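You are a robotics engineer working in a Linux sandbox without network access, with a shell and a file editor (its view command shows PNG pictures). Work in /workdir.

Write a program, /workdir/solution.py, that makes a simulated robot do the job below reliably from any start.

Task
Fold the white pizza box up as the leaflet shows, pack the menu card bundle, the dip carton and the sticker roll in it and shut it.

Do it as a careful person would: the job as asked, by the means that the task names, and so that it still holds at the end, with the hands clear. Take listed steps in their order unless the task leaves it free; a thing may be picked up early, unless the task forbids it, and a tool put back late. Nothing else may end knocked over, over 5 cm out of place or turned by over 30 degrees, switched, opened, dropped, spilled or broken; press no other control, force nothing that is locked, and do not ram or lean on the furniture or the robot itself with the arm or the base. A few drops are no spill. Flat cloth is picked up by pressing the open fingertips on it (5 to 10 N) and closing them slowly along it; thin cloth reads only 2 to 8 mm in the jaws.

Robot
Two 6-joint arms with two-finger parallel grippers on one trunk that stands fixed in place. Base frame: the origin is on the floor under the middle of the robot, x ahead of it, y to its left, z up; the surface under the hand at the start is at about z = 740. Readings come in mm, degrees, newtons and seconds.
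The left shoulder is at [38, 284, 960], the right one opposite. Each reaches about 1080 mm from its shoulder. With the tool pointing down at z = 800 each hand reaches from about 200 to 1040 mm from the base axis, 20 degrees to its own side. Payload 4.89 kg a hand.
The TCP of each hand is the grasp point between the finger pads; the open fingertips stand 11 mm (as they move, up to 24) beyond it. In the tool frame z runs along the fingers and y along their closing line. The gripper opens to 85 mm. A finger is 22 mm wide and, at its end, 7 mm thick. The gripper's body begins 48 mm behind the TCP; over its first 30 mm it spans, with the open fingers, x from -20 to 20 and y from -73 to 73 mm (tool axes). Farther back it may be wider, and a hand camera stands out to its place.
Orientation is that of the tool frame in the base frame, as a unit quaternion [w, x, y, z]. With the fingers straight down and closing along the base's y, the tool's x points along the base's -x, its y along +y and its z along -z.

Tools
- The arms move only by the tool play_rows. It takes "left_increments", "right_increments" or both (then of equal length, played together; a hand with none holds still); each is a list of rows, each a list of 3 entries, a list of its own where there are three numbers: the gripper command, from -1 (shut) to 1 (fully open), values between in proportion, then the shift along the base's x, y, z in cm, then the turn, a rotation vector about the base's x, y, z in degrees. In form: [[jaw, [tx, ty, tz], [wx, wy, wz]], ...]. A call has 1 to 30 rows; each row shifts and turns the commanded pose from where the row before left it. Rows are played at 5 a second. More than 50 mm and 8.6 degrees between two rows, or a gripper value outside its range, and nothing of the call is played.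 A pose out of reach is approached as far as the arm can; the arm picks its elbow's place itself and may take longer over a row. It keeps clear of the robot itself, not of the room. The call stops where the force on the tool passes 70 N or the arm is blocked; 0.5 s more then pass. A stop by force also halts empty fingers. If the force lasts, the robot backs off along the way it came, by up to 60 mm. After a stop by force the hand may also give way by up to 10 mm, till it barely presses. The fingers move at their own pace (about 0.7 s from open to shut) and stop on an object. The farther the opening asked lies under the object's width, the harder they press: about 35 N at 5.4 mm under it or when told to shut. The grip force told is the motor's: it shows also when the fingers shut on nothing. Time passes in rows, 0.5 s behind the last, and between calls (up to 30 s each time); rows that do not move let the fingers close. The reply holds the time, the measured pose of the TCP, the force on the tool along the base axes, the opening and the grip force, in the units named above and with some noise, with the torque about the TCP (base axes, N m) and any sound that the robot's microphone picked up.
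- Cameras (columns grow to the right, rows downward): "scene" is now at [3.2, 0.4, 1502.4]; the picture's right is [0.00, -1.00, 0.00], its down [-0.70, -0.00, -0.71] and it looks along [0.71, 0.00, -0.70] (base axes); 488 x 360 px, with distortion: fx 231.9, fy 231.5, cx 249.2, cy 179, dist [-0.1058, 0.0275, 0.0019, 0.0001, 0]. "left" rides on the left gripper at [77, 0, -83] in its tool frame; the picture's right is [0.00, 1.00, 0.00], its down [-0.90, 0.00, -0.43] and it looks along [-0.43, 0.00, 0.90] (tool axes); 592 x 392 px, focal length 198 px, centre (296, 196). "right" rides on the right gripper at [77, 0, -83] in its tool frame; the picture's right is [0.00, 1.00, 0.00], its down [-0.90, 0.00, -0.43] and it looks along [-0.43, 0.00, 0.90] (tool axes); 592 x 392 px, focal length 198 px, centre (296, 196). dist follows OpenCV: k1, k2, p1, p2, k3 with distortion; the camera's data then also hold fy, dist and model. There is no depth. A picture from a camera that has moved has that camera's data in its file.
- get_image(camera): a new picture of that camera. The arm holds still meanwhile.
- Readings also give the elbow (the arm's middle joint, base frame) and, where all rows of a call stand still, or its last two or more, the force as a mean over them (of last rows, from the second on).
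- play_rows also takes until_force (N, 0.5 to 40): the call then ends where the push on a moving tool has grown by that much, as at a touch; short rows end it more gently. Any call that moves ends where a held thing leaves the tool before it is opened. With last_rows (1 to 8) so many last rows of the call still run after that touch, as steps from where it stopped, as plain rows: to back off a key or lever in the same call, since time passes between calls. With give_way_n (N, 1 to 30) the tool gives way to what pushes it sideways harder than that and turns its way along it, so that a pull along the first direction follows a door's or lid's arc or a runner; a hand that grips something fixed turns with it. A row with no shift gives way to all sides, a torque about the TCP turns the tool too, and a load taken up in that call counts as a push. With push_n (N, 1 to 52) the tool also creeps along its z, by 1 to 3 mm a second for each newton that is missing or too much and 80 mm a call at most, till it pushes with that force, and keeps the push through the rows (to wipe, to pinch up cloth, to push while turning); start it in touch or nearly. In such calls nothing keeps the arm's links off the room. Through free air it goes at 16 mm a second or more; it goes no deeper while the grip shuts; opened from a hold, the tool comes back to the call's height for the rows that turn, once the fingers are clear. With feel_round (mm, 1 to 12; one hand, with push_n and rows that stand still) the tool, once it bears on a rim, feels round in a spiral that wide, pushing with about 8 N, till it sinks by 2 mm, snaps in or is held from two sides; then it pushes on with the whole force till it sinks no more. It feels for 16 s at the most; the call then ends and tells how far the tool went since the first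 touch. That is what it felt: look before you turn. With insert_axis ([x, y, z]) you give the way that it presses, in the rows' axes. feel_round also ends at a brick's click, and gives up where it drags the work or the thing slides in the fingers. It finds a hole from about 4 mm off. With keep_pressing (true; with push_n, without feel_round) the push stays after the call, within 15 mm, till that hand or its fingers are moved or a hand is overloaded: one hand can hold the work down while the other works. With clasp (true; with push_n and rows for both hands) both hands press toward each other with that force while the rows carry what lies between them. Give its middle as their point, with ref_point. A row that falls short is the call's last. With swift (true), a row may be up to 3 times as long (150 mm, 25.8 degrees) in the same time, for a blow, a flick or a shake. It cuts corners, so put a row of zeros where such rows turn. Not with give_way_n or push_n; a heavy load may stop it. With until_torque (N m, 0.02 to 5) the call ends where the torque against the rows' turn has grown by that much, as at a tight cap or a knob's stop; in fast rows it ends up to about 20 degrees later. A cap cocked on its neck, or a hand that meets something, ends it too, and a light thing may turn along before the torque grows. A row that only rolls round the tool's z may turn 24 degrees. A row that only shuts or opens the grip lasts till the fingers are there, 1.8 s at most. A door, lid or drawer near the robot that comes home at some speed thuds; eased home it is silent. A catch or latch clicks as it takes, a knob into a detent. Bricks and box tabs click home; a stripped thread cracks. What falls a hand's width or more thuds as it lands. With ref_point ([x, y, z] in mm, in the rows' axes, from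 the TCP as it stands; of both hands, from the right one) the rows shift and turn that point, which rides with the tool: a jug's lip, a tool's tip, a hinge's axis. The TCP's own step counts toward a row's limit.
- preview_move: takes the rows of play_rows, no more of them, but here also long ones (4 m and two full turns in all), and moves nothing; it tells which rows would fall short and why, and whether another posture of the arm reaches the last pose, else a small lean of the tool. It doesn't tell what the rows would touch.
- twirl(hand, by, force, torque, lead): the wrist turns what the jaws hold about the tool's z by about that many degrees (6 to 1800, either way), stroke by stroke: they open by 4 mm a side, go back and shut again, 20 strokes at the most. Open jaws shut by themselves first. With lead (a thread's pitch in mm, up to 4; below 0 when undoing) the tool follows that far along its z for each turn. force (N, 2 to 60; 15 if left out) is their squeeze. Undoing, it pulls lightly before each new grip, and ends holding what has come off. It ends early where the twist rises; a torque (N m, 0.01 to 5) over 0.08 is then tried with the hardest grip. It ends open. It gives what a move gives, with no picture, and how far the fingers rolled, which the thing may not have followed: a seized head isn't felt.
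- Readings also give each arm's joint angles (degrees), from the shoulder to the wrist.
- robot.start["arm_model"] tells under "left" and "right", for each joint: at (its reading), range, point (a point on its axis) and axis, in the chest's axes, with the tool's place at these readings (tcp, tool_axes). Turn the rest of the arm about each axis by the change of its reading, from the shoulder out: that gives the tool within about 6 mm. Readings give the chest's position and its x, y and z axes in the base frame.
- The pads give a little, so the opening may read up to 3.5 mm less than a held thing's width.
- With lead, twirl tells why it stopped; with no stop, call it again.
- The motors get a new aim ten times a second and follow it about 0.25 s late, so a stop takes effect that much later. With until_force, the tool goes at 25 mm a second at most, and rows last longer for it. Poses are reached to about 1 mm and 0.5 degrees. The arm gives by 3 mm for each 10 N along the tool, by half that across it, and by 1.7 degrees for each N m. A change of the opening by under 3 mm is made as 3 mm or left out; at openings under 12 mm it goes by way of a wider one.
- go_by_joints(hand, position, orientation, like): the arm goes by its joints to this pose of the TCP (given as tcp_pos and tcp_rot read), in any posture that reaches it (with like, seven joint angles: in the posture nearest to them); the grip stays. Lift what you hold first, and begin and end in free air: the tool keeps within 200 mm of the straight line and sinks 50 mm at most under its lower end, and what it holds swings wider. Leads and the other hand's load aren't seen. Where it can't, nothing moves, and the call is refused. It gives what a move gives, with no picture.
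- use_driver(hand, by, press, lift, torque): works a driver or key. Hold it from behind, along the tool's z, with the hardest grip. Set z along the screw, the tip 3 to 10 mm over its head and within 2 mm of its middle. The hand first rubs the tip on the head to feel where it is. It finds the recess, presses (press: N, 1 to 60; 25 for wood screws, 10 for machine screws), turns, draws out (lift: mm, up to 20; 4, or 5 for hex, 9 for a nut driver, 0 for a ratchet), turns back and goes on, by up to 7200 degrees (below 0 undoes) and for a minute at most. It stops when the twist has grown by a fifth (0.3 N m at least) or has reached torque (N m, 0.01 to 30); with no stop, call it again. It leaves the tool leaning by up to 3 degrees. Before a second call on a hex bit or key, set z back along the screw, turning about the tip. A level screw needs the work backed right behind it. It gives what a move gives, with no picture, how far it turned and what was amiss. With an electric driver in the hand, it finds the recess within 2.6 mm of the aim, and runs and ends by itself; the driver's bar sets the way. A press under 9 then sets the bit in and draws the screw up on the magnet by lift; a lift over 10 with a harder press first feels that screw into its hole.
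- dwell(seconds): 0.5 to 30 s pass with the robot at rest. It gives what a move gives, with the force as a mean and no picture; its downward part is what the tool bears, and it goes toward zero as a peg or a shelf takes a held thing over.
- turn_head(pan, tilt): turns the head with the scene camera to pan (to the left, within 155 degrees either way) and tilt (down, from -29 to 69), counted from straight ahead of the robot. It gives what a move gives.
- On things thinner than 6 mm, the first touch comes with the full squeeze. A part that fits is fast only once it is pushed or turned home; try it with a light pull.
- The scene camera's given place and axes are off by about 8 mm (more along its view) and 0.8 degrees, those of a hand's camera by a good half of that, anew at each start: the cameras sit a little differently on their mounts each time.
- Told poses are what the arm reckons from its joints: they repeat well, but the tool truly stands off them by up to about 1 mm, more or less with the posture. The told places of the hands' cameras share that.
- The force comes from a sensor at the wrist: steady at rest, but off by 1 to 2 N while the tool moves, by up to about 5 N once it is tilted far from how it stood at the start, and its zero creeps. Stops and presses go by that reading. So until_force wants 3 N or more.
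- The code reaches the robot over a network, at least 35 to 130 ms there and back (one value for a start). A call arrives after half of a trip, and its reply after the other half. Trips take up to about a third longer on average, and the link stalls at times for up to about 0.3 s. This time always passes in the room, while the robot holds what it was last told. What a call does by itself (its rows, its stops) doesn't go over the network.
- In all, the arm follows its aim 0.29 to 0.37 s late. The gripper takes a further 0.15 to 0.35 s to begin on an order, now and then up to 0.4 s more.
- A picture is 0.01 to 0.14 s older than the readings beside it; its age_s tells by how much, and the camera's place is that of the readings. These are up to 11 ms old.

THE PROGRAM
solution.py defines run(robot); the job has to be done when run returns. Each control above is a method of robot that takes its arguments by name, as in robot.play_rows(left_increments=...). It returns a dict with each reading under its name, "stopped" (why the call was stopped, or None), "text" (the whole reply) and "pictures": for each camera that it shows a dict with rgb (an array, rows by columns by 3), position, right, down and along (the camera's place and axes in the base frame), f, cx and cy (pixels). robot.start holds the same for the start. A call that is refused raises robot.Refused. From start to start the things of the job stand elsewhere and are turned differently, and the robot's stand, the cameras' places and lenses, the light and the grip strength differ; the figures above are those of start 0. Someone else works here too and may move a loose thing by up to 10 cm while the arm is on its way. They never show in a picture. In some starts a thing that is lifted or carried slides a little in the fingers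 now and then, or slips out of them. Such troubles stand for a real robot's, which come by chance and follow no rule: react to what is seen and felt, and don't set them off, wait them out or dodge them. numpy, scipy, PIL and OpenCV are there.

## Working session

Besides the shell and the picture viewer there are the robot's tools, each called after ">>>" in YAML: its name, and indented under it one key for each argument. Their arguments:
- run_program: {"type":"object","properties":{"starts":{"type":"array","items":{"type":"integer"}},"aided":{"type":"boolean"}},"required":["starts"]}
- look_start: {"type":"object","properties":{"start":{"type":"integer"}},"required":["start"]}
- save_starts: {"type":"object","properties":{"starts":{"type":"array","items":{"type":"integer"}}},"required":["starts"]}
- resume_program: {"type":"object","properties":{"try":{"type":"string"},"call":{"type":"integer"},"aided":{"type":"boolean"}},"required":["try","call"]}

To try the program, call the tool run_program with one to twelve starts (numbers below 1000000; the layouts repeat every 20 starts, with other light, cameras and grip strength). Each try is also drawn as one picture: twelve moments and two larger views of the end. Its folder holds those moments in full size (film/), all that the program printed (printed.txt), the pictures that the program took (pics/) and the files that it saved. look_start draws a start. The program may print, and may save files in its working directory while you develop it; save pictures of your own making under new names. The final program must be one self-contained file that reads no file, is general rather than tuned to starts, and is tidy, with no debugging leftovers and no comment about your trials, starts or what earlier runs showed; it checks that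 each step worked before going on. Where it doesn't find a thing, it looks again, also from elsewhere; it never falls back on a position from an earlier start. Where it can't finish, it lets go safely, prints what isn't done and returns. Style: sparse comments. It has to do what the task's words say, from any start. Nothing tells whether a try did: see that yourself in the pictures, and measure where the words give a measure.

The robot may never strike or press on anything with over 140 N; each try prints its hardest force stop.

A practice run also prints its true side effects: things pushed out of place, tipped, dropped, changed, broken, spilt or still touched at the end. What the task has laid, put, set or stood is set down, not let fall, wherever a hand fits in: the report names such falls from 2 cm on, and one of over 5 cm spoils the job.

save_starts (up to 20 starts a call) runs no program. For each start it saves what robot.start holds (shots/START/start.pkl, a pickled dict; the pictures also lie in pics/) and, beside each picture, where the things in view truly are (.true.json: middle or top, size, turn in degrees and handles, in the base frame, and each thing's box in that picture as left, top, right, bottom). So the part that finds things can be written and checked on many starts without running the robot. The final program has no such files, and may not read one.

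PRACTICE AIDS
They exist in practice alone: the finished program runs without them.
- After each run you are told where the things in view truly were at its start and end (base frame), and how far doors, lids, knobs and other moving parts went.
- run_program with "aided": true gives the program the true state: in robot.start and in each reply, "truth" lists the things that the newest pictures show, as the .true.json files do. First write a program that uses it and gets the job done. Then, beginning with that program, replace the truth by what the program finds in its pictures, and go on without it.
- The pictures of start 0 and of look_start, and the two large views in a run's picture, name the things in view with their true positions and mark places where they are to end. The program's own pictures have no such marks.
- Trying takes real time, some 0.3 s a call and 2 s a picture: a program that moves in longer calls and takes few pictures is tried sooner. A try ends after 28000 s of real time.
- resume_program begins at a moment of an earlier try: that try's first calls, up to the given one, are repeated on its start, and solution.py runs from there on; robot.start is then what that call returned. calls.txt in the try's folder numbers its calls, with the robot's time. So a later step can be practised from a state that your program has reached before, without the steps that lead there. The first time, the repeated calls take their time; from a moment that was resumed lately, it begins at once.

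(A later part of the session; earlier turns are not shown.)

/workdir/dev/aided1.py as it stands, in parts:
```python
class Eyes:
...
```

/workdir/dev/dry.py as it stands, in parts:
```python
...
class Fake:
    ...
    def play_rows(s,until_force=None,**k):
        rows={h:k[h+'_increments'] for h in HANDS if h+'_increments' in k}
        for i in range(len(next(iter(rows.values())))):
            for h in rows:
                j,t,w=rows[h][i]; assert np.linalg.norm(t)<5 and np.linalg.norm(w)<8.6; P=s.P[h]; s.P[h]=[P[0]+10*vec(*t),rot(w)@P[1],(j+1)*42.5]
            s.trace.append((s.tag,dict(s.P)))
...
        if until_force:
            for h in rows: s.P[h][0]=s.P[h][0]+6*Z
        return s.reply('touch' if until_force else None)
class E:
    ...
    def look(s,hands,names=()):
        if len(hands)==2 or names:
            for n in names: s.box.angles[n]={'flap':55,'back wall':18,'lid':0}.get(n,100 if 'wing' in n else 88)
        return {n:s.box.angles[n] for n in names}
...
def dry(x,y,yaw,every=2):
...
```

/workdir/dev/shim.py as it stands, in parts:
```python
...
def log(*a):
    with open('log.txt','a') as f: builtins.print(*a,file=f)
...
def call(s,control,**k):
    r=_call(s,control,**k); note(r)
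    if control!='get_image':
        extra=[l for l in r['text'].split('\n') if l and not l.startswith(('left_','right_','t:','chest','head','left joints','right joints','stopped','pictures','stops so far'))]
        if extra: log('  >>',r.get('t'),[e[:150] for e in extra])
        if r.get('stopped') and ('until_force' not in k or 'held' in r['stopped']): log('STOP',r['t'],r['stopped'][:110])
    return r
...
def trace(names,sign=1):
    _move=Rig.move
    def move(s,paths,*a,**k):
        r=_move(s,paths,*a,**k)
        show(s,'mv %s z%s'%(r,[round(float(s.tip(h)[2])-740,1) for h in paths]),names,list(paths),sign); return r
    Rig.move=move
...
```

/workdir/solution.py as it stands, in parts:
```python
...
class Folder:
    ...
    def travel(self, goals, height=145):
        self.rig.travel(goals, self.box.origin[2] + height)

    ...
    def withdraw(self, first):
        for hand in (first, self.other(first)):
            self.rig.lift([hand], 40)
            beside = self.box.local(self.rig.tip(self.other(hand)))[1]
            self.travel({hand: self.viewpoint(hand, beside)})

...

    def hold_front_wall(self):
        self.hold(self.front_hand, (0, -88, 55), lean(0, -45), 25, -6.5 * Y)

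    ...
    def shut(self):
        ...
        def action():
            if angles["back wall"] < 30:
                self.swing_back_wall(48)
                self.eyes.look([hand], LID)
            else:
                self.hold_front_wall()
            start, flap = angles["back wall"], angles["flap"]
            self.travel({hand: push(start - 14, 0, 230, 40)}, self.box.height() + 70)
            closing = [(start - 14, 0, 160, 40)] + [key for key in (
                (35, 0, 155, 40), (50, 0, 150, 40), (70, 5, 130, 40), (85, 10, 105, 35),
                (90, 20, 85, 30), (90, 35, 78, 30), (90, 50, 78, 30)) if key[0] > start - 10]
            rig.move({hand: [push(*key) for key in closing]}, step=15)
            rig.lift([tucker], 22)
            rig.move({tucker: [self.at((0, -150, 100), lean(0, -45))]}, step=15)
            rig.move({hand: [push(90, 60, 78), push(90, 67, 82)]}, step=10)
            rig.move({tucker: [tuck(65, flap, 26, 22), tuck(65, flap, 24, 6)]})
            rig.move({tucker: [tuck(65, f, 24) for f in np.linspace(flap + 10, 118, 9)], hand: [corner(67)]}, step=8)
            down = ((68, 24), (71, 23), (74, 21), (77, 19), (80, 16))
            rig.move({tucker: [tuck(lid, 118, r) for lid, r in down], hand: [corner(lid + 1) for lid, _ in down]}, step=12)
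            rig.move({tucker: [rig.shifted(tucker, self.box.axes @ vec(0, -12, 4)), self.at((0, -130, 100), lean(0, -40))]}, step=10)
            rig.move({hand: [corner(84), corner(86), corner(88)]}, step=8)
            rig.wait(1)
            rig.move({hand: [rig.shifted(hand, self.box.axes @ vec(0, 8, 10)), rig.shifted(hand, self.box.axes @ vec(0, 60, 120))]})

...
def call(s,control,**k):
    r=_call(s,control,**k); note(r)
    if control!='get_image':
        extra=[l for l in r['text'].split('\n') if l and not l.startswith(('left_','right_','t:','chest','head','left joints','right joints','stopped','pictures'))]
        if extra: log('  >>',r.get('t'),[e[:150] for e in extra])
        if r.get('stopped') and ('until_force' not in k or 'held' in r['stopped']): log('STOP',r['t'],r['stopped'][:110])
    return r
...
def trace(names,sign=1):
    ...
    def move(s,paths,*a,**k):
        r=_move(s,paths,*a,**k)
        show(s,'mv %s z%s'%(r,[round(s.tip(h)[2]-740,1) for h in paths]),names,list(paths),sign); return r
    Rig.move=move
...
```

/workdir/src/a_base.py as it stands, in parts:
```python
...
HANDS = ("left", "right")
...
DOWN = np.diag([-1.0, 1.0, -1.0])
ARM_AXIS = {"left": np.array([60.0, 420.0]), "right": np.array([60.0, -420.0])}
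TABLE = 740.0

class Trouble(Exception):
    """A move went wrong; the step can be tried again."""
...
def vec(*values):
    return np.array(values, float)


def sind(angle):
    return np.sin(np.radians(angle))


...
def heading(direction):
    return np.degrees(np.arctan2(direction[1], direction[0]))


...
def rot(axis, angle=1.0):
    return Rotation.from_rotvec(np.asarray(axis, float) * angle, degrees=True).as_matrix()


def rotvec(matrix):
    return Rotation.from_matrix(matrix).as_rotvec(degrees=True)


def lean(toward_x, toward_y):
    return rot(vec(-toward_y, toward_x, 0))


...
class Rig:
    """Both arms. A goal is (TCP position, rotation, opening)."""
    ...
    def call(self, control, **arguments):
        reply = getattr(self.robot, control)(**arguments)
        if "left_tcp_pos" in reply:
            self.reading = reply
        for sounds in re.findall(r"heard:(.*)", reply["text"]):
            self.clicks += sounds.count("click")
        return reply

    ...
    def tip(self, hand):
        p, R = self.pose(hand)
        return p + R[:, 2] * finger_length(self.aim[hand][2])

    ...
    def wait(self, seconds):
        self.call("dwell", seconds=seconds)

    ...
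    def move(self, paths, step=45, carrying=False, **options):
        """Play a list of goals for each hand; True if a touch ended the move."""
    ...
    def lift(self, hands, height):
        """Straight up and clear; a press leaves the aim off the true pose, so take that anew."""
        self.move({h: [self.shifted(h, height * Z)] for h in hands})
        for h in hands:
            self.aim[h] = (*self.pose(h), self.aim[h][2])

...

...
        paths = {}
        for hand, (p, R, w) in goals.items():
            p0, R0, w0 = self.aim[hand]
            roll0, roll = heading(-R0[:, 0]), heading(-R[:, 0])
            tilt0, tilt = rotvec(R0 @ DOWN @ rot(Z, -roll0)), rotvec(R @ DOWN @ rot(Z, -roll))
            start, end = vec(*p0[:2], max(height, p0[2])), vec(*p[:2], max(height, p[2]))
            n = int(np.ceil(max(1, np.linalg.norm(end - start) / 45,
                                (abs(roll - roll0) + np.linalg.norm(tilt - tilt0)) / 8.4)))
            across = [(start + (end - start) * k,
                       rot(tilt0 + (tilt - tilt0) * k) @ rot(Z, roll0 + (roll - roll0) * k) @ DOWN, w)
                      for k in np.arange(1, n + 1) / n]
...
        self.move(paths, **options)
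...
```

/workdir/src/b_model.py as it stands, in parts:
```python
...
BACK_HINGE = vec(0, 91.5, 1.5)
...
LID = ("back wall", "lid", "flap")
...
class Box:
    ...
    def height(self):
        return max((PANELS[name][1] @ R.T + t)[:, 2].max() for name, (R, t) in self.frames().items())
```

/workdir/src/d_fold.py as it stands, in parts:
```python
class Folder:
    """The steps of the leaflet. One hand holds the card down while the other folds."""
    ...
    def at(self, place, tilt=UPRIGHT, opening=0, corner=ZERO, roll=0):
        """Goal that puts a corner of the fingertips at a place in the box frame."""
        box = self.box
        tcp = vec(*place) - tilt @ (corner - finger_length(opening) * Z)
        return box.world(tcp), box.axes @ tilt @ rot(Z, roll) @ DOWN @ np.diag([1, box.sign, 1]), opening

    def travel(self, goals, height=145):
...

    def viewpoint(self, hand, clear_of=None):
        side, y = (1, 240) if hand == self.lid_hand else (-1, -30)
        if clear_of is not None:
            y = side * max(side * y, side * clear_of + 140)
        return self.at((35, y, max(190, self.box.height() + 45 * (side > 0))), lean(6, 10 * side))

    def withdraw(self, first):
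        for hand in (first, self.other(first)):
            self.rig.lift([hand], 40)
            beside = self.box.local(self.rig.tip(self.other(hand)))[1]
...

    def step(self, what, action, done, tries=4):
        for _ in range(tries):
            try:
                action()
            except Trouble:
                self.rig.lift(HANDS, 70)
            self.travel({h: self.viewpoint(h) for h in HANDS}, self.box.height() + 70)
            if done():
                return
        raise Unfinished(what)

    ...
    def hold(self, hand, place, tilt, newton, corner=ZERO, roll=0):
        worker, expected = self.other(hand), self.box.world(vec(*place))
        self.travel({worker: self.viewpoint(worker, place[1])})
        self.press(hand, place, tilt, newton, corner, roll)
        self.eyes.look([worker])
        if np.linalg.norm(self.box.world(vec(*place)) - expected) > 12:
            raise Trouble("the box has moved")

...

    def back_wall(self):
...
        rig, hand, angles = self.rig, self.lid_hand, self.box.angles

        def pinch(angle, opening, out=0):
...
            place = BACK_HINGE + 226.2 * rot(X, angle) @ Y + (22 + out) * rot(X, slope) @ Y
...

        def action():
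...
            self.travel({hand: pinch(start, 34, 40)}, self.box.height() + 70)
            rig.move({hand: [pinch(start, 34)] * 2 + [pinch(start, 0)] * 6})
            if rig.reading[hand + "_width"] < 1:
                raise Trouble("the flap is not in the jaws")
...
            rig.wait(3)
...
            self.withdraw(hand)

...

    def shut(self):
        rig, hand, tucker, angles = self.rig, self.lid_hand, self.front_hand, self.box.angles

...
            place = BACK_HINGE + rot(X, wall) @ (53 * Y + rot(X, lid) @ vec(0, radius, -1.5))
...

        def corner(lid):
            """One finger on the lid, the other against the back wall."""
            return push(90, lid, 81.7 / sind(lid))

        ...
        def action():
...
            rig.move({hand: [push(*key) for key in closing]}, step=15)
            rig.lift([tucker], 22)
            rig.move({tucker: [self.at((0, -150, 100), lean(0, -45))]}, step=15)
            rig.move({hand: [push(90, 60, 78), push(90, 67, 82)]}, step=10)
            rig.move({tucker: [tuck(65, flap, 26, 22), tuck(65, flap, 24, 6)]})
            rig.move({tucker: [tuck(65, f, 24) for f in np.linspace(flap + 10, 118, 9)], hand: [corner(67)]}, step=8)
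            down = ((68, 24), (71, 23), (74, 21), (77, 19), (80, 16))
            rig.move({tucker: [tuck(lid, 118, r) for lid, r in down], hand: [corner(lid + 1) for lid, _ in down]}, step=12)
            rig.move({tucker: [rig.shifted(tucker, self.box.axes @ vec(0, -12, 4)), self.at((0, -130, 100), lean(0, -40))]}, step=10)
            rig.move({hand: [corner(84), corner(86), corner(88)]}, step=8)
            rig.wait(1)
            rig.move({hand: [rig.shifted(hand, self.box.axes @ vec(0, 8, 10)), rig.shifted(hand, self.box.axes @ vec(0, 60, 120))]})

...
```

```bash
cd /workdir
python - <<'EOF'
s=open('src/a_base.py').read()
a=s.index("    def travel(")
s=s[:a]+'''    def travel(self, goals, height, careful=0, **options):
        """Up to that height of the TCP, across and down, by feel from the careful height on."""
        paths = {}
        for hand, (p, R, w) in goals.items():
            p0, R0, w0 = self.aim[hand]
            roll0, roll = heading(-R0[:, 0]), heading(-R[:, 0])
            tilt0, tilt = rotvec(R0 @ DOWN @ rot(Z, -roll0)), rotvec(R @ DOWN @ rot(Z, -roll))
            start, end = vec(*p0[:2], max(height, p0[2])), vec(*p[:2], max(height, p[2]))
            n = int(np.ceil(max(1, np.linalg.norm(end - start) / 45,
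                                (abs(roll - roll0) + np.linalg.norm(tilt - tilt0)) / 8.4)))
            across = [(start + (end - start) * k,
                       rot(tilt0 + (tilt - tilt0) * k) @ rot(Z, roll0 + (roll - roll0) * k) @ DOWN, w)
                      for k in np.arange(1, n + 1) / n]
            paths[hand] = [(start, R0, w0)] * int(start[2] > p0[2]) + across + [(vec(*p[:2], max(careful, p[2])), R, w)]
        self.move(paths, **options)
        low = {hand: [goal] for hand, goal in goals.items() if goal[0][2] < careful}
        if low and self.move(low, until_force=10, **options):
            raise Trouble("something is in the hand's way")


'''
open('src/a_base.py','w').write(s)
s=open('src/d_fold.py').read()
s=s.replace("self.rig.travel(goals, self.box.origin[2] + height)","self.rig.travel(goals, self.box.origin[2] + height, self.box.origin[2] + 90)")
a=s.index("    def hold_front_wall("); b=s.index("    def shut(")
s=s[:a]+'''    def back_wall(self):
        """Stand the back wall up by the flap, then lay the lid back far enough to pack."""
        rig, hand, angles = self.rig, self.lid_hand, self.box.angles

        def pinch(angle, opening, out=0):
            slope = min(angle + angles["flap"], 125)
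            place = BACK_HINGE + 226.2 * rot(X, angle) @ Y + (22 + out) * rot(X, slope) @ Y
            return self.at(place, rot(X, slope - 90) @ lean(-18, 0), opening)

        def action():
            self.hold(self.front_hand, (0, -10, 3), lean(-5, -14), 35)
            start = angles["back wall"] + 0.77 * angles["lid"]
            self.travel({hand: pinch(start, 34, 40)}, self.box.height() + 70)
            rig.move({hand: [pinch(start, 34)] * 2 + [pinch(start, 0)] * 6})
            if rig.reading[hand + "_width"] < 1:
                raise Trouble("the flap is not in the jaws")
            rig.move({hand: [pinch(a, 0) for a in np.linspace(start, 90, 19)]})
            rig.move({hand: [pinch(a, 0) for a in np.linspace(85, 16, 12)]})
            rig.wait(3)
            rig.move({hand: [pinch(16, 34)] * 5 + [pinch(20, 34, 45)]})
            angles["back wall"] = 30
            self.withdraw(hand)

        self.step("the back wall is not folded", action, lambda: self.eyes.look(HANDS, LID)["back wall"] >= 9)

'''+s[b:]
a=s.index("        def push(wall"); b=s.index("        def corner(")
s=s[:a]+'''        def push(wall, lid, radius, tilt=30, opening=85):
            place = BACK_HINGE + rot(X, wall) @ (53 * Y + rot(X, lid) @ vec(0, radius, -1.5))
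            place[2] = max(place[2], 16 + opening * sind(tilt))
            return self.at(place, lean(0, tilt), opening, -(opening / 2 + 6.5) * Y)

'''+s[b:]
a=s.index('            if angles["back wall"] < 30:'); b=s.index("            rig.lift([tucker], 22)")
s=s[:a]+'''            self.hold(tucker, (0, -88, 55), lean(0, -45), 25, -6.5 * Y)
            start, bend, flap = angles["back wall"], angles["lid"], angles["flap"]
            self.travel({hand: push(start - 8, bend, 235, 42, 0)}, self.box.height() + 70)
            closing = [(start - 8, bend, 160, 42, 0)] + [(wall, max(lid, bend), *rest) for wall, lid, *rest in (
                (20, 0, 158, 42, 0), (35, 0, 155, 40, 40), (50, 0, 150, 40), (70, 5, 130, 40), (85, 10, 105, 35),
                (90, 20, 85), (90, 35, 78), (90, 50, 78)) if wall > start]
            rig.move({hand: [push(*key) for key in closing]}, step=15)
'''+s[b:]
s=s.replace("            self.travel({hand: self.viewpoint(hand, beside)})","            self.travel({hand: self.viewpoint(hand, beside)}, max(145, self.box.height() + 60))")
open('src/d_fold.py','w').write(s)
s=open('dev/dry.py').read()
s=s.replace("        if until_force:\n","        if until_force==10: until_force=None\n        if until_force:\n").replace("'back wall':12 if len(hands)==2 else 42","'back wall':18")
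open('dev/dry.py','w').write(s)
s=open('dev/shim.py').read()
s=s.replace("'stopped','pictures'))","'stopped','pictures','stops so far'))").replace("round(s.tip(h)[2]-740,1)","round(float(s.tip(h)[2])-740,1)")
open('dev/shim.py','w').write(s)
EOF
python dev/dry.py 700 130 180 | tail -2; python dev/dry.py 720 -130 0 | tail -2; python dev/dry.py 560 -20 0 | tail -2
cat > dev/t1.py <<'EOF'
def run(robot):
    rig=Rig(robot); rig.call('get_image',camera='right'); eyes=Eyes(rig); F=Folder(rig,eyes); box=eyes.box
    eyes.look(HANDS); trace(LID,box.sign)
    try: F.back_wall(); F.shut()
    except Unfinished as e: log(e)
EOF
sed -i 's/def step(self, what, action, done, tries=4)/def step(self, what, action, done, tries=TRIES)/' src/d_fold.py; sed -i 's/^TABLE = 740.0/TABLE = 740.0\nTRIES = 4/' src/a_base.py
cat src/a_base.py src/b_model.py src/d_fold.py dev/shim.py dev/aided1.py dev/t1.py | sed 's/^TRIES = 4/TRIES = 1/' > solution.py; grep ' 359\.' runs/044_start9/calls.txt
```

```text
back_wall 52 w3-finger {'l': [-4, -17, 21], 'r': [-8, 66, 265]}
shut 71 finger-finger {'l': [0, -89, 106], 'r': [0, 59, 73]}
back_wall 52 finger-w3 {'l': [-8, 66, 265], 'r': [-4, -17, 21]}
shut 71 finger-finger {'l': [0, 59, 73], 'r': [0, -89, 106]}
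back_wall 53 finger-w3 {'l': [-8, 66, 265], 'r': [-4, -17, 21]}
shut 71 finger-finger {'l': [0, 59, 73], 'r': [0, -89, 106]}
207 359.5 s play_rows
208 359.5 s get_image
209 359.6 s get_image
```

>>> resume_program:
  try: "044_start9"
  call: 209
  aided: true

```text
start 9: the program ran to its end; ended at 435 s after 45 calls; force stops 0; side effects: none; picture: runs/045_start9/film.png
truly, at the start (base frame, mm): white pizza box middle [697.0, 189.0, 741.0], turned -179.0 degrees; menu card bundle middle [703.0, 498.0, 749.0], turned 13.0 degrees; white pizza box inside top [697.0, 187.0, 743.0], turned -179.0 degrees; dip carton middle [840.0, -356.0, 752.0], turned 120.0 degrees; sticker roll middle [635.0, -256.0, 751.0], turned 156.0 degrees; white pizza box right front ear middle [581.0, 304.0, 741.0], turned to -0.0 degrees (shut 90.0, open 0.0); white pizza box front wall middle [694.0, 307.0, 741.0], turned to -0.0 degrees (shut 90.0, open 0.0); white pizza box right side middle [583.0, 187.0, 741.0], turned to 0.0 degrees (shut 90.0, open 0.0); white pizza box wall top middle [694.0, 337.0, 741.0], turned to -0.0 degrees (shut 90.0, open 0.0); white pizza box inner wall middle [693.0, 367.0, 741.0], turned to -0.0 degrees (shut 90.0, open 0.0); white pizza box left front ear middle [807.0, 309.0, 741.0], turned to -0.0 degrees (shut 90.0, open 0.0); white pizza box lid flap middle [704.0, -150.0, 741.0], turned to 0.0 degrees (shut 90.0, open 0.0); white pizza box left side middle [810.0, 191.0, 741.0], turned to 0.0 degrees (shut 90.0, open 0.0); white pizza box right back ear middle [586.0, 69.0, 741.0], turned to 0.0 degrees (shut 90.0, open 0.0); white pizza box back wall middle [699.0, 71.0, 741.0], turned to -0.0 degrees (shut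 90.0, open 0.0); white pizza box right lid wing middle [599.0, -48.0, 741.0], turned to 0.0 degrees (shut 90.0, open 0.0)
truly, at the end (base frame, mm): menu card bundle middle [703.0, 498.0, 749.0], turned 13.0 degrees; dip carton middle [840.0, -356.0, 752.0], turned 120.0 degrees; sticker roll middle [635.0, -264.0, 751.0], turned 160.0 degrees; white pizza box lid middle [694.0, 129.0, 796.0], turned to 91.6 degrees (shut 90.0, open 0.0); white pizza box wall top middle [697.0, 225.0, 795.0], turned to 90.0 degrees (shut 90.0, open 0.0); white pizza box left lid wing middle [773.0, 130.0, 775.0], turned to 100.1 degrees (shut 90.0, open 0.0); white pizza box lid flap middle [697.0, 217.0, 775.0], turned to 88.0 degrees (shut 90.0, open 0.0); white pizza box left side middle [781.0, 134.0, 768.0], turned to 89.2 degrees (shut 90.0, open 0.0); white pizza box inner wall middle [697.0, 221.0, 768.0], turned to 89.3 degrees (shut 90.0, open 0.0); white pizza box front wall middle [698.0, 228.0, 768.0], turned to 89.5 degrees (shut 90.0, open 0.0); white pizza box right lid wing middle [616.0, 135.0, 775.0], turned to 99.5 degrees (shut 90.0, open 0.0); white pizza box right side middle [608.0, 139.0, 768.0], turned to 89.3 degrees (shut 90.0, open 0.0); white pizza box back wall middle [692.0, 44.0, 768.0], turned to 87.6 degrees (shut 90.0, open 0.0); leaflet middle [1018.0, 101.0, 873.0], turned -77.0 degrees
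truly, parts that move: white pizza box right front ear turns from 90 (shut) to 0 (open) degrees: -0 at the start, -61.9 to 157.8 on the way, 89.6 at the end; white pizza box front wall turns from 90 (shut) to 0 (open) degrees: -0 at the start, -0.1 to 91 on the way, 89.5 at the end; white pizza box right side turns from 90 (shut) to 0 (open) degrees: 0 at the start, 0 to 155.8 on the way, 89.3 at the end; white pizza box wall top turns from 90 (shut) to 0 (open) degrees: -0 at the start, -0 to 91.3 on the way, 90 at the end; white pizza box inner wall turns from 90 (shut) to 0 (open) degrees: -0 at the start, -0 to 123.5 on the way, 89.3 at the end; white pizza box left front ear turns from 90 (shut) to 0 (open) degrees: -0 at the start, -32.3 to 145.5 on the way, 89.6 at the end; white pizza box lid flap turns from 90 (shut) to 0 (open) degrees: 0 at the start, 0 to 106.6 on the way, 88 at the end; white pizza box left side turns from 90 (shut) to 0 (open) degrees: 0 at the start, 0 to 147.9 on the way, 89.2 at the end
```

```bash
cd /workdir; dev/last | sed -E 's/ e\[[^]]*\]//g; s/mv False//' | cut -c1-130
```

```text
== /workdir/runs/045_start9
 z[189.7] t 360.9 | r F[-0.1 -0.6 0. ] w0.0 | lid=0 flap=55
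 z[65.8] t 362.4 | l F[-0.4 0.7 0.6] w0.0 | bw=-0 lid=0 flap=55
 z[22.5] t 364.8 | l F[0. 1.1 0.7] w0.0 | bw=-0 lid=0 flap=55
mv True z[4.1] t 366.5 | l F[-0.5 1.4 1.2] w0.0 | bw=0 lid=0 flap=55
 z[3.0] t 368.2 | l F[-3.3 0.1 33.7] w0.0 | bw=0 lid=0 flap=55
 z[71.4] t 371.2 | r F[-0.4 -0.4 0.8] w33.9 | bw=0 lid=0 flap=55
 z[52.4] t 372.6 | r F[-0.4 -0.5 0.9] w33.9 | bw=0 lid=0 flap=55
 z[19.2] t 375.9 | r F[-0.7 -0.5 0. ] w2.9 | bw=0 lid=0 flap=55
 z[245.2] t 380.4 | r F[ 0.6 -1.5 -1.9] w2.9 | bw=84 lid=0 flap=34
 z[86.0] t 383.4 | r F[ 1.6 -0.6 1.2] w2.9 | bw=84 lid=-3 flap=56
 z[143.6] t 389.7 | r F[-0.1 -0.1 -0.3] w33.9 | bw=18 lid=-3 flap=55
 z[184.1] t 390.5 | r F[-0.3 -0.1 -0.2] w33.9 | bw=18 lid=-3 flap=55
 z[202.8] t 393.3 | r F[0.2 0.1 0.2] w0.0 | bw=18 lid=-3 flap=55
 z[25.7] t 394.2 | l F[-0.2 0.6 -0.5] w0.0 | bw=18 lid=-3 flap=55
 z[190.5] t 396.3 | l F[-0.8 1.2 0.3] w0.0 | bw=18 lid=-3 flap=55
 z[190.4, 203.5] t 398.4 | l F[-0.5 0.8 0.3] w0.0 | r F[ 0.5 -0.1 0. ] w0.0 | bw=18 lid=-3 flap=55
look 398.4 [695.7 134.2 177.9] bw=18 lid=-3 flap=55
 z[189.6] t 399.6 | r F[0. 0.5 0.5] w0.0 | bw=18 lid=-3 flap=55
 z[79.7] t 401.7 | l F[-0.1 1.6 1.3] w0.0 | bw=18 lid=-3 flap=55
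mv True z[59.0] t 403.6 | l F[-0.4 1.5 2.6] w0.0 | bw=18 lid=-3 flap=55
 z[56.9] t 405.2 | l F[-2.5 -0.9 24. ] w0.0 | bw=18 lid=-3 flap=55
 z[71.8] t 407.2 | r F[-0.2 -0.2 0.6] w0.0 | bw=18 lid=-3 flap=55
 z[33.9] t 409.4 | r F[-0.1 -0.2 0.8] w0.0 | bw=18 lid=-3 flap=55
 z[81.9] t 416.9 | r F[-0.5 -1.8 1.5] w84.7 | bw=90 lid=48 flap=55
 z[69.4] t 417.8 | l F[0.3 1.9 0.9] w0.0 | bw=90 lid=48 flap=55
 z[99.9] t 419.5 | l F[0.2 0.9 0.7] w0.0 | bw=90 lid=47 flap=55
 z[63.6] t 421.0 | r F[ 0.5 -0.9 2.4] w85.3 | bw=90 lid=63 flap=55
 z[113.9] t 422.2 | l F[-0.6 2.5 1.7] w0.0 | bw=90 lid=64 flap=60
 z[96.2, 65.2] t 424.9 | l F[-0.4 7.2 2.3] w0.0 | r F[-0.8 -5.3 -0.2] w85.3 | bw=89 lid=68 flap=107
 z[61.0, 48.7] t 426.6 | l F[-0.6 5.4 0.4] w0.0 | r F[ 0. -7.1 9.6] w85.5 | bw=90 lid=79 flap=99
 z[100.3] t 428.9 | l F[-0.4 0.2 0.8] w0.0 | bw=88 lid=84 flap=93
 z[34.2] t 430.2 | r F[0.7 0.3 2.3] w85.3 | bw=88 lid=92 flap=88
 z[153.6] t 433.2 | r F[-0.4 0. 0.3] w84.7 | bw=88 lid=92 flap=88
 z[191.1, 189.5] t 435.3 | l F[-0.5 1.2 0. ] w0.0 | r F[ 1.1 -0.1 0.5] w0.0 | bw=88 lid=92 flap=88
look 435.3 [694.9 136.4 178.2] bw=88 lid=92 flap=88
```

```bash
cd /workdir && ls -la . src dev tmp runs | head -150 && cat src/a_base.py src/b_model.py
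```

```text
.:
total 76
drwxr-xr-x  9 agent agent  4096 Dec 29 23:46 .
drwxr-xr-x 22 root  root   4096 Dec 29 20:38 ..
drwxr-xr-x  2 agent agent  4096 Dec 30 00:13 dev
drwxr-xr-x  2 agent agent  4096 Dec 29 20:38 pics
drwxr-xr-x 47 agent agent  4096 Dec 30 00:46 runs
drwxr-xr-x 22 agent agent  4096 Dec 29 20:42 shots
-rw-r--r--  1 agent agent 29785 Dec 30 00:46 solution.py
drwxr-xr-x  2 agent agent  4096 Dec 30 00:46 src
drwxr-xr-x  3 agent agent  4096 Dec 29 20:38 start0
drwxr-xr-x  2 agent agent  4096 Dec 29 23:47 tmp

dev:
total 108
drwxr-xr-x 2 agent agent 4096 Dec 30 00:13 .
drwxr-xr-x 9 agent agent 4096 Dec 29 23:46 ..
-rw-r--r-- 1 agent agent 2807 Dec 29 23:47 aided1.py
-rw-r--r-- 1 agent agent 2229 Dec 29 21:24 arm.py
-rw-r--r-- 1 agent agent  765 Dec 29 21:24 clear.py
-rw-r--r-- 1 agent agent 2751 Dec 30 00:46 dry.py
-rw-r--r-- 1 agent agent 1109 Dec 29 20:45 e1.py
-rw-r--r-- 1 agent agent 1874 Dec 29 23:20 e10.py
-rw-r--r-- 1 agent agent 1529 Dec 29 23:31 e11.py
-rw-r--r-- 1 agent agent 1848 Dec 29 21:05 e2.py
-rw-r--r-- 1 agent agent  582 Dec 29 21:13 e3.py
-rw-r--r-- 1 agent agent 1738 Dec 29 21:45 e4.py
-rw-r--r-- 1 agent agent  496 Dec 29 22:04 e5.py
-rw-r--r-- 1 agent agent  905 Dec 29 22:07 e6.py
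-rw-r--r-- 1 agent agent  684 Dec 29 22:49 e7.py
-rw-r--r-- 1 agent agent 1891 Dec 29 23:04 e8.py
-rw-r--r-- 1 agent agent  965 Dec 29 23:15 e9.py
-rwxr-xr-x 1 agent agent  218 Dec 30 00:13 last
-rw-r--r-- 1 agent agent 3092 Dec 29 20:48 lib0.py
-rw-r--r-- 1 agent agent 7909 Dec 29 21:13 lib1.py
-rw-r--r-- 1 agent agent 8331 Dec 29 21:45 lib2.py
-rw-r--r-- 1 agent agent  259 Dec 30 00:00 load.py
-rw-r--r-- 1 agent agent 2949 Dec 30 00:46 shim.py
-rw-r--r-- 1 agent agent  233 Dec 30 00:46 t1.py

runs:
total 188
drwxr-xr-x 47 agent agent 4096 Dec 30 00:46 .
drwxr-xr-x  9 agent agent 4096 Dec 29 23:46 ..
drwxr-xr-x  4 agent agent 4096 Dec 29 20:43 002_start3
drwxr-xr-x  4 agent agent 4096 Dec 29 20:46 003_start3
drwxr-xr-x  4 agent agent 4096 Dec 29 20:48 004_start3
drwxr-xr-x  4 agent agent 4096 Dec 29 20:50 005_start3
drwxr-xr-x  4 agent agent 4096 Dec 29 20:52 006_start3
drwxr-xr-x  4 agent agent 4096 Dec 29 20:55 007_start3
drwxr-xr-x  4 agent agent 4096 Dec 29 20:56 008_start3
drwxr-xr-x  4 agent agent 4096 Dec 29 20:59 009_start3
drwxr-xr-x  4 agent agent 4096 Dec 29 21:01 010_start3
drwxr-xr-x  4 agent agent 4096 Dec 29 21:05 011_start3
drwxr-xr-x  4 agent agent 4096 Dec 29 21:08 012_start3
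drwxr-xr-x  4 agent agent 4096 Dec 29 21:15 013_start16
drwxr-xr-x  4 agent agent 4096 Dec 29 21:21 014_start16
drwxr-xr-x  4 agent agent 4096 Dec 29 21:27 015_start16
drwxr-xr-x  4 agent agent 4096 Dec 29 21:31 016_start16
drwxr-xr-x  4 agent agent 4096 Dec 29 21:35 017_start16
drwxr-xr-x  4 agent agent 4096 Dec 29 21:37 018_start16
drwxr-xr-x  4 agent agent 4096 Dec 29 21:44 019_start16
drwxr-xr-x  4 agent agent 4096 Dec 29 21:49 020_start16
drwxr-xr-x  4 agent agent 4096 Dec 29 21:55 021_start16
drwxr-xr-x  4 agent agent 4096 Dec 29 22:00 022_start16
drwxr-xr-x  4 agent agent 4096 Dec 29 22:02 023_start16
drwxr-xr-x  4 agent agent 4096 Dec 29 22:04 024_start16
drwxr-xr-x  4 agent agent 4096 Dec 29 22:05 025_start16
drwxr-xr-x  4 agent agent 4096 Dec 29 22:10 026_start16
drwxr-xr-x  4 agent agent 4096 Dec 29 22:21 027_start16
drwxr-xr-x  4 agent agent 4096 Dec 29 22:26 028_start16
drwxr-xr-x  4 agent agent 4096 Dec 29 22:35 029_start16
drwxr-xr-x  4 agent agent 4096 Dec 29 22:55 030_start16
drwxr-xr-x  4 agent agent 4096 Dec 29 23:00 031_start16
drwxr-xr-x  4 agent agent 4096 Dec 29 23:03 032_start16
drwxr-xr-x  4 agent agent 4096 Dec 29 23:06 033_start16
drwxr-xr-x  4 agent agent 4096 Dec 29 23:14 034_start16
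drwxr-xr-x  4 agent agent 4096 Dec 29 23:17 035_start16
drwxr-xr-x  4 agent agent 4096 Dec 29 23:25 036_start16
drwxr-xr-x  4 agent agent 4096 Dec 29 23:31 037_start16
drwxr-xr-x  4 agent agent 4096 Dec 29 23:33 038_start16
drwxr-xr-x  4 agent agent 4096 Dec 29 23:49 039_start8
drwxr-xr-x  4 agent agent 4096 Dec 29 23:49 039_start9
drwxr-xr-x  4 agent agent 4096 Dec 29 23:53 040_start8
drwxr-xr-x  4 agent agent 4096 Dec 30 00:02 041_start8
drwxr-xr-x  4 agent agent 4096 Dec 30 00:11 042_start8
drwxr-xr-x  4 agent agent 4096 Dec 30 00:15 043_start8
drwxr-xr-x  4 agent agent 4096 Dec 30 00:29 044_start9
drwxr-xr-x  4 agent agent 4096 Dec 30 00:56 045_start9

src:
total 36
drwxr-xr-x 2 agent agent  4096 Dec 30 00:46 .
drwxr-xr-x 9 agent agent  4096 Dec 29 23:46 ..
-rw-r--r-- 1 agent agent  6145 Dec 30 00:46 a_base.py
-rw-r--r-- 1 agent agent  3020 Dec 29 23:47 b_model.py
-rw-r--r-- 1 agent agent 14631 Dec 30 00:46 d_fold.py

tmp:
total 5932
drwxr-xr-x 2 agent agent    4096 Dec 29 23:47 .
drwxr-xr-x 9 agent agent    4096 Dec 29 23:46 ..
-rw-r--r-- 1 agent agent 2106564 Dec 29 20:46 a.png
-rw-r--r-- 1 agent agent 1533550 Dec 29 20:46 b.png
-rw-r--r-- 1 agent agent 1196597 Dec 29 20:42 c.png
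-rw-r--r-- 1 agent agent     922 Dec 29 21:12 geo.py
-rw-r--r-- 1 agent agent    1093 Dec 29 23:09 lay.py
-rw-r--r-- 1 agent agent 1201936 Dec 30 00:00 m.png
-rw-r--r-- 1 agent agent     724 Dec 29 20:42 mont.py
-rw-r--r-- 1 agent agent     562 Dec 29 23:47 opt.py
"""Fold a pizza box from its flat blank, pack three things in it and shut it.

Box frame: origin under the middle of the box's floor, y toward the lid, x away
from the robot, z up. Lengths are in mm, angles in degrees, forces in newtons.
"""
import re

import cv2
import numpy as np
from scipy.optimize import least_squares
from scipy.spatial.transform import Rotation

HANDS = ("left", "right")
X, Y, Z = UPRIGHT = np.eye(3)
ZERO = np.zeros(3)
DOWN = np.diag([-1.0, 1.0, -1.0])
ARM_AXIS = {"left": np.array([60.0, 420.0]), "right": np.array([60.0, -420.0])}
TABLE = 740.0
TRIES = 4


class Trouble(Exception):
    """A move went wrong; the step can be tried again."""


class Unfinished(Exception):
    """The job cannot go on."""


def vec(*values):
    return np.array(values, float)


def sind(angle):
    return np.sin(np.radians(angle))


def cosd(angle):
    return np.cos(np.radians(angle))


def heading(direction):
    return np.degrees(np.arctan2(direction[1], direction[0]))


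def wrap(angle, period=360):
    return (angle + period / 2) % period - period / 2


def rot(axis, angle=1.0):
    return Rotation.from_rotvec(np.asarray(axis, float) * angle, degrees=True).as_matrix()


def rotvec(matrix):
    return Rotation.from_matrix(matrix).as_rotvec(degrees=True)


def lean(toward_x, toward_y):
    return rot(vec(-toward_y, toward_x, 0))


def finger_length(opening):
    """How far the fingertips stand beyond the TCP."""
    return float(np.interp(opening, [0, 21, 43, 64, 85], [24.5, 24.6, 22.8, 18.6, 11.5]))


class Rig:
    """Both arms. A goal is (TCP position, rotation, opening)."""

    def __init__(self, robot):
        self.robot = robot
        self.reading = robot.start
        self.aim = {h: (*self.pose(h), min(85.0, robot.start[h + "_width"])) for h in HANDS}
        self.clicks = 0

    def call(self, control, **arguments):
        reply = getattr(self.robot, control)(**arguments)
        if "left_tcp_pos" in reply:
            self.reading = reply
        for sounds in re.findall(r"heard:(.*)", reply["text"]):
            self.clicks += sounds.count("click")
        return reply

    def pose(self, hand):
        w, *xyz = self.reading[hand + "_tcp_rot"]
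        return vec(*self.reading[hand + "_tcp_pos"]), Rotation.from_quat([*xyz, w]).as_matrix()

    def tip(self, hand):
        p, R = self.pose(hand)
        return p + R[:, 2] * finger_length(self.aim[hand][2])

    def force(self, hand):
        return vec(*self.reading[hand + "_force"])

    def shifted(self, hand, shift=ZERO, opening=None):
        p, R, w = self.aim[hand]
        return p + shift, R, w if opening is None else opening

    def wait(self, seconds):
        self.call("dwell", seconds=seconds)

    def _cut(self, hand, path, step):
        (p0, R0, _), goals = self.aim[hand], []
        for p, R, w in path:
            turn = rotvec(R @ R0.T)
            n = int(np.ceil(max(1, np.linalg.norm(p - p0) / step, np.linalg.norm(turn) / 8.4)))
            goals += [(p0 + (p - p0) * k / n, rot(turn, k / n) @ R0, w) for k in range(1, n + 1)]
            p0, R0 = p, R
        return goals

    def _rows(self, hand, goals):
        rows = []
        for goal in goals:
            (p0, R0, _), (p, R, w) = self.aim[hand], goal
            rows.append([w / 42.5 - 1, ((p - p0) / 10).tolist(), rotvec(R @ R0.T).tolist()])
            self.aim[hand] = goal
        return rows

    def move(self, paths, step=45, carrying=False, **options):
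        """Play a list of goals for each hand; True if a touch ended the move."""
        todo = {h: self._cut(h, path, step) for h, path in paths.items()}
        n = max(map(len, todo.values()))
        todo = {h: goals + goals[-1:] * (n - len(goals)) for h, goals in todo.items()}
        for first in range(0, n, 30):
            rows = {h + "_increments": self._rows(h, goals[first:first + 30]) for h, goals in todo.items()}
            stopped = self.call("play_rows", **rows, **options)["stopped"]
            if not stopped:
                continue
            for h in todo:
                self.aim[h] = (*self.pose(h), self.aim[h][2])
            if "held thing" in stopped and not carrying:
                row = first + int(re.search(r"row (\d+)", stopped).group(1))
                return self.move({h: goals[max(row - 2, 0):] for h, goals in todo.items()}, step, **options)
            if "until_force" in options and "held thing" not in stopped:
                return True
            raise Trouble(stopped)
        return False

    def lift(self, hands, height):
        """Straight up and clear; a press leaves the aim off the true pose, so take that anew."""
        self.move({h: [self.shifted(h, height * Z)] for h in hands})
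        for h in hands:
            self.aim[h] = (*self.pose(h), self.aim[h][2])

    def grip(self, hand, opening):
        self.move({hand: [self.shifted(hand, opening=opening)] * 5})

    def travel(self, goals, height, careful=0, **options):
        """Up to that height of the TCP, across and down, by feel from the careful height on."""
        paths = {}
        for hand, (p, R, w) in goals.items():
            p0, R0, w0 = self.aim[hand]
            roll0, roll = heading(-R0[:, 0]), heading(-R[:, 0])
            tilt0, tilt = rotvec(R0 @ DOWN @ rot(Z, -roll0)), rotvec(R @ DOWN @ rot(Z, -roll))
            start, end = vec(*p0[:2], max(height, p0[2])), vec(*p[:2], max(height, p[2]))
            n = int(np.ceil(max(1, np.linalg.norm(end - start) / 45,
                                (abs(roll - roll0) + np.linalg.norm(tilt - tilt0)) / 8.4)))
            across = [(start + (end - start) * k,
                       rot(tilt0 + (tilt - tilt0) * k) @ rot(Z, roll0 + (roll - roll0) * k) @ DOWN, w)
                      for k in np.arange(1, n + 1) / n]
            paths[hand] = [(start, R0, w0)] * int(start[2] > p0[2]) + across + [(vec(*p[:2], max(careful, p[2])), R, w)]
        self.move(paths, **options)
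        low = {hand: [goal] for hand, goal in goals.items() if goal[0][2] < careful}
        if low and self.move(low, until_force=10, **options):
            raise Trouble("something is in the hand's way")


CARD = 3.0
SIDES = (("near", -1), ("far", 1))
BACK_HINGE = vec(0, 91.5, 1.5)
CHAIN = ("front wall", "wall top", "inner wall")
LID = ("back wall", "lid", "flap")


def make_panels():
    """Each panel's parent and flat outline; an outline begins and ends at the panel's hinge."""
    def across(*half):
        return list(half) + [(-x, y) for x, y in half[::-1]]

    panels = {
        "floor": (None, across((86.5, -91.5), (86.5, 91.5))),
        "front wall": ("floor", across((86.5, -91.5), (86.5, -144.5))),
        "wall top": ("front wall", across((83, -144.5), (83, -151.5))),
        "inner wall": ("wall top", across((83, -151.5), (83, -202))),
        "back wall": ("floor", across((86.5, 91.5), (86.5, 144.5))),
        "lid": ("back wall", across((82, 144.5), (82, 317.7))),
        "flap": ("lid", across((77, 317.7), (66, 361.5))),
    }
    for word, s in SIDES:
        def mirror(*points, end=1):
            return [(s * x, end * y) for x, y in points]

        panels[f"{word} side"] = ("floor", mirror((86.5, -88.2), (140, -88.2), (140, 88.2), (86.5, 88.2)))
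        for which, end in (("front", -1), ("back", 1)):
            panels[f"{word} {which} ear"] = (f"{word} side", mirror(
                (89.5, 88.2), (89.5, 147), (126, 147), (138, 135), (138, 88.2), end=end))
        panels[f"{word} wing"] = ("lid", mirror(
            (82, 149), (100, 155), (116, 172), (126, 198), (126, 294), (82, 310)))
    return {name: (parent, np.array([(x, y, CARD / 2) for x, y in outline])) for name, (parent, outline) in panels.items()}


PANELS = make_panels()


class Box:
    """Where the box lies and how far each crease is folded."""

    def __init__(self, x, y, yaw, table=TABLE):
        self.angles = dict.fromkeys(PANELS, 0.0)
        self.sign = 1 if cosd(yaw) > 0 else -1
        self.put(x, y, yaw, table)

    def put(self, x, y, yaw, table=None):
        self.origin = vec(x, y, self.origin[2] if table is None else table)
        self.yaw = yaw
        self.axes = rot(Z, yaw) @ np.diag([self.sign, 1, 1])

    def pose(self):
        return vec(*self.origin[:2], self.yaw)

    def world(self, points):
        return self.origin + points @ self.axes.T

    def local(self, points):
        return (points - self.origin) @ self.axes

    def frames(self, changes=None):
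        """Rotation and shift that take each flat panel to its folded place."""
        angles, frames = {**self.angles, **(changes or {})}, {"floor": (UPRIGHT, ZERO)}
        for name, (parent, outline) in PANELS.items():
            if parent:
                along = (outline[-1] - outline[0]) / np.linalg.norm(outline[-1] - outline[0])
                along *= np.sign(np.cross(along, outline[1] - outline[0])[2])
                R, (R0, t0) = rot(along, angles[name]), frames[parent]
                frames[name] = (R0 @ R, t0 + R0 @ (outline[0] - R @ outline[0]))
        return frames

    def height(self):
        return max((PANELS[name][1] @ R.T + t)[:, 2].max() for name, (R, t) in self.frames().items())
```

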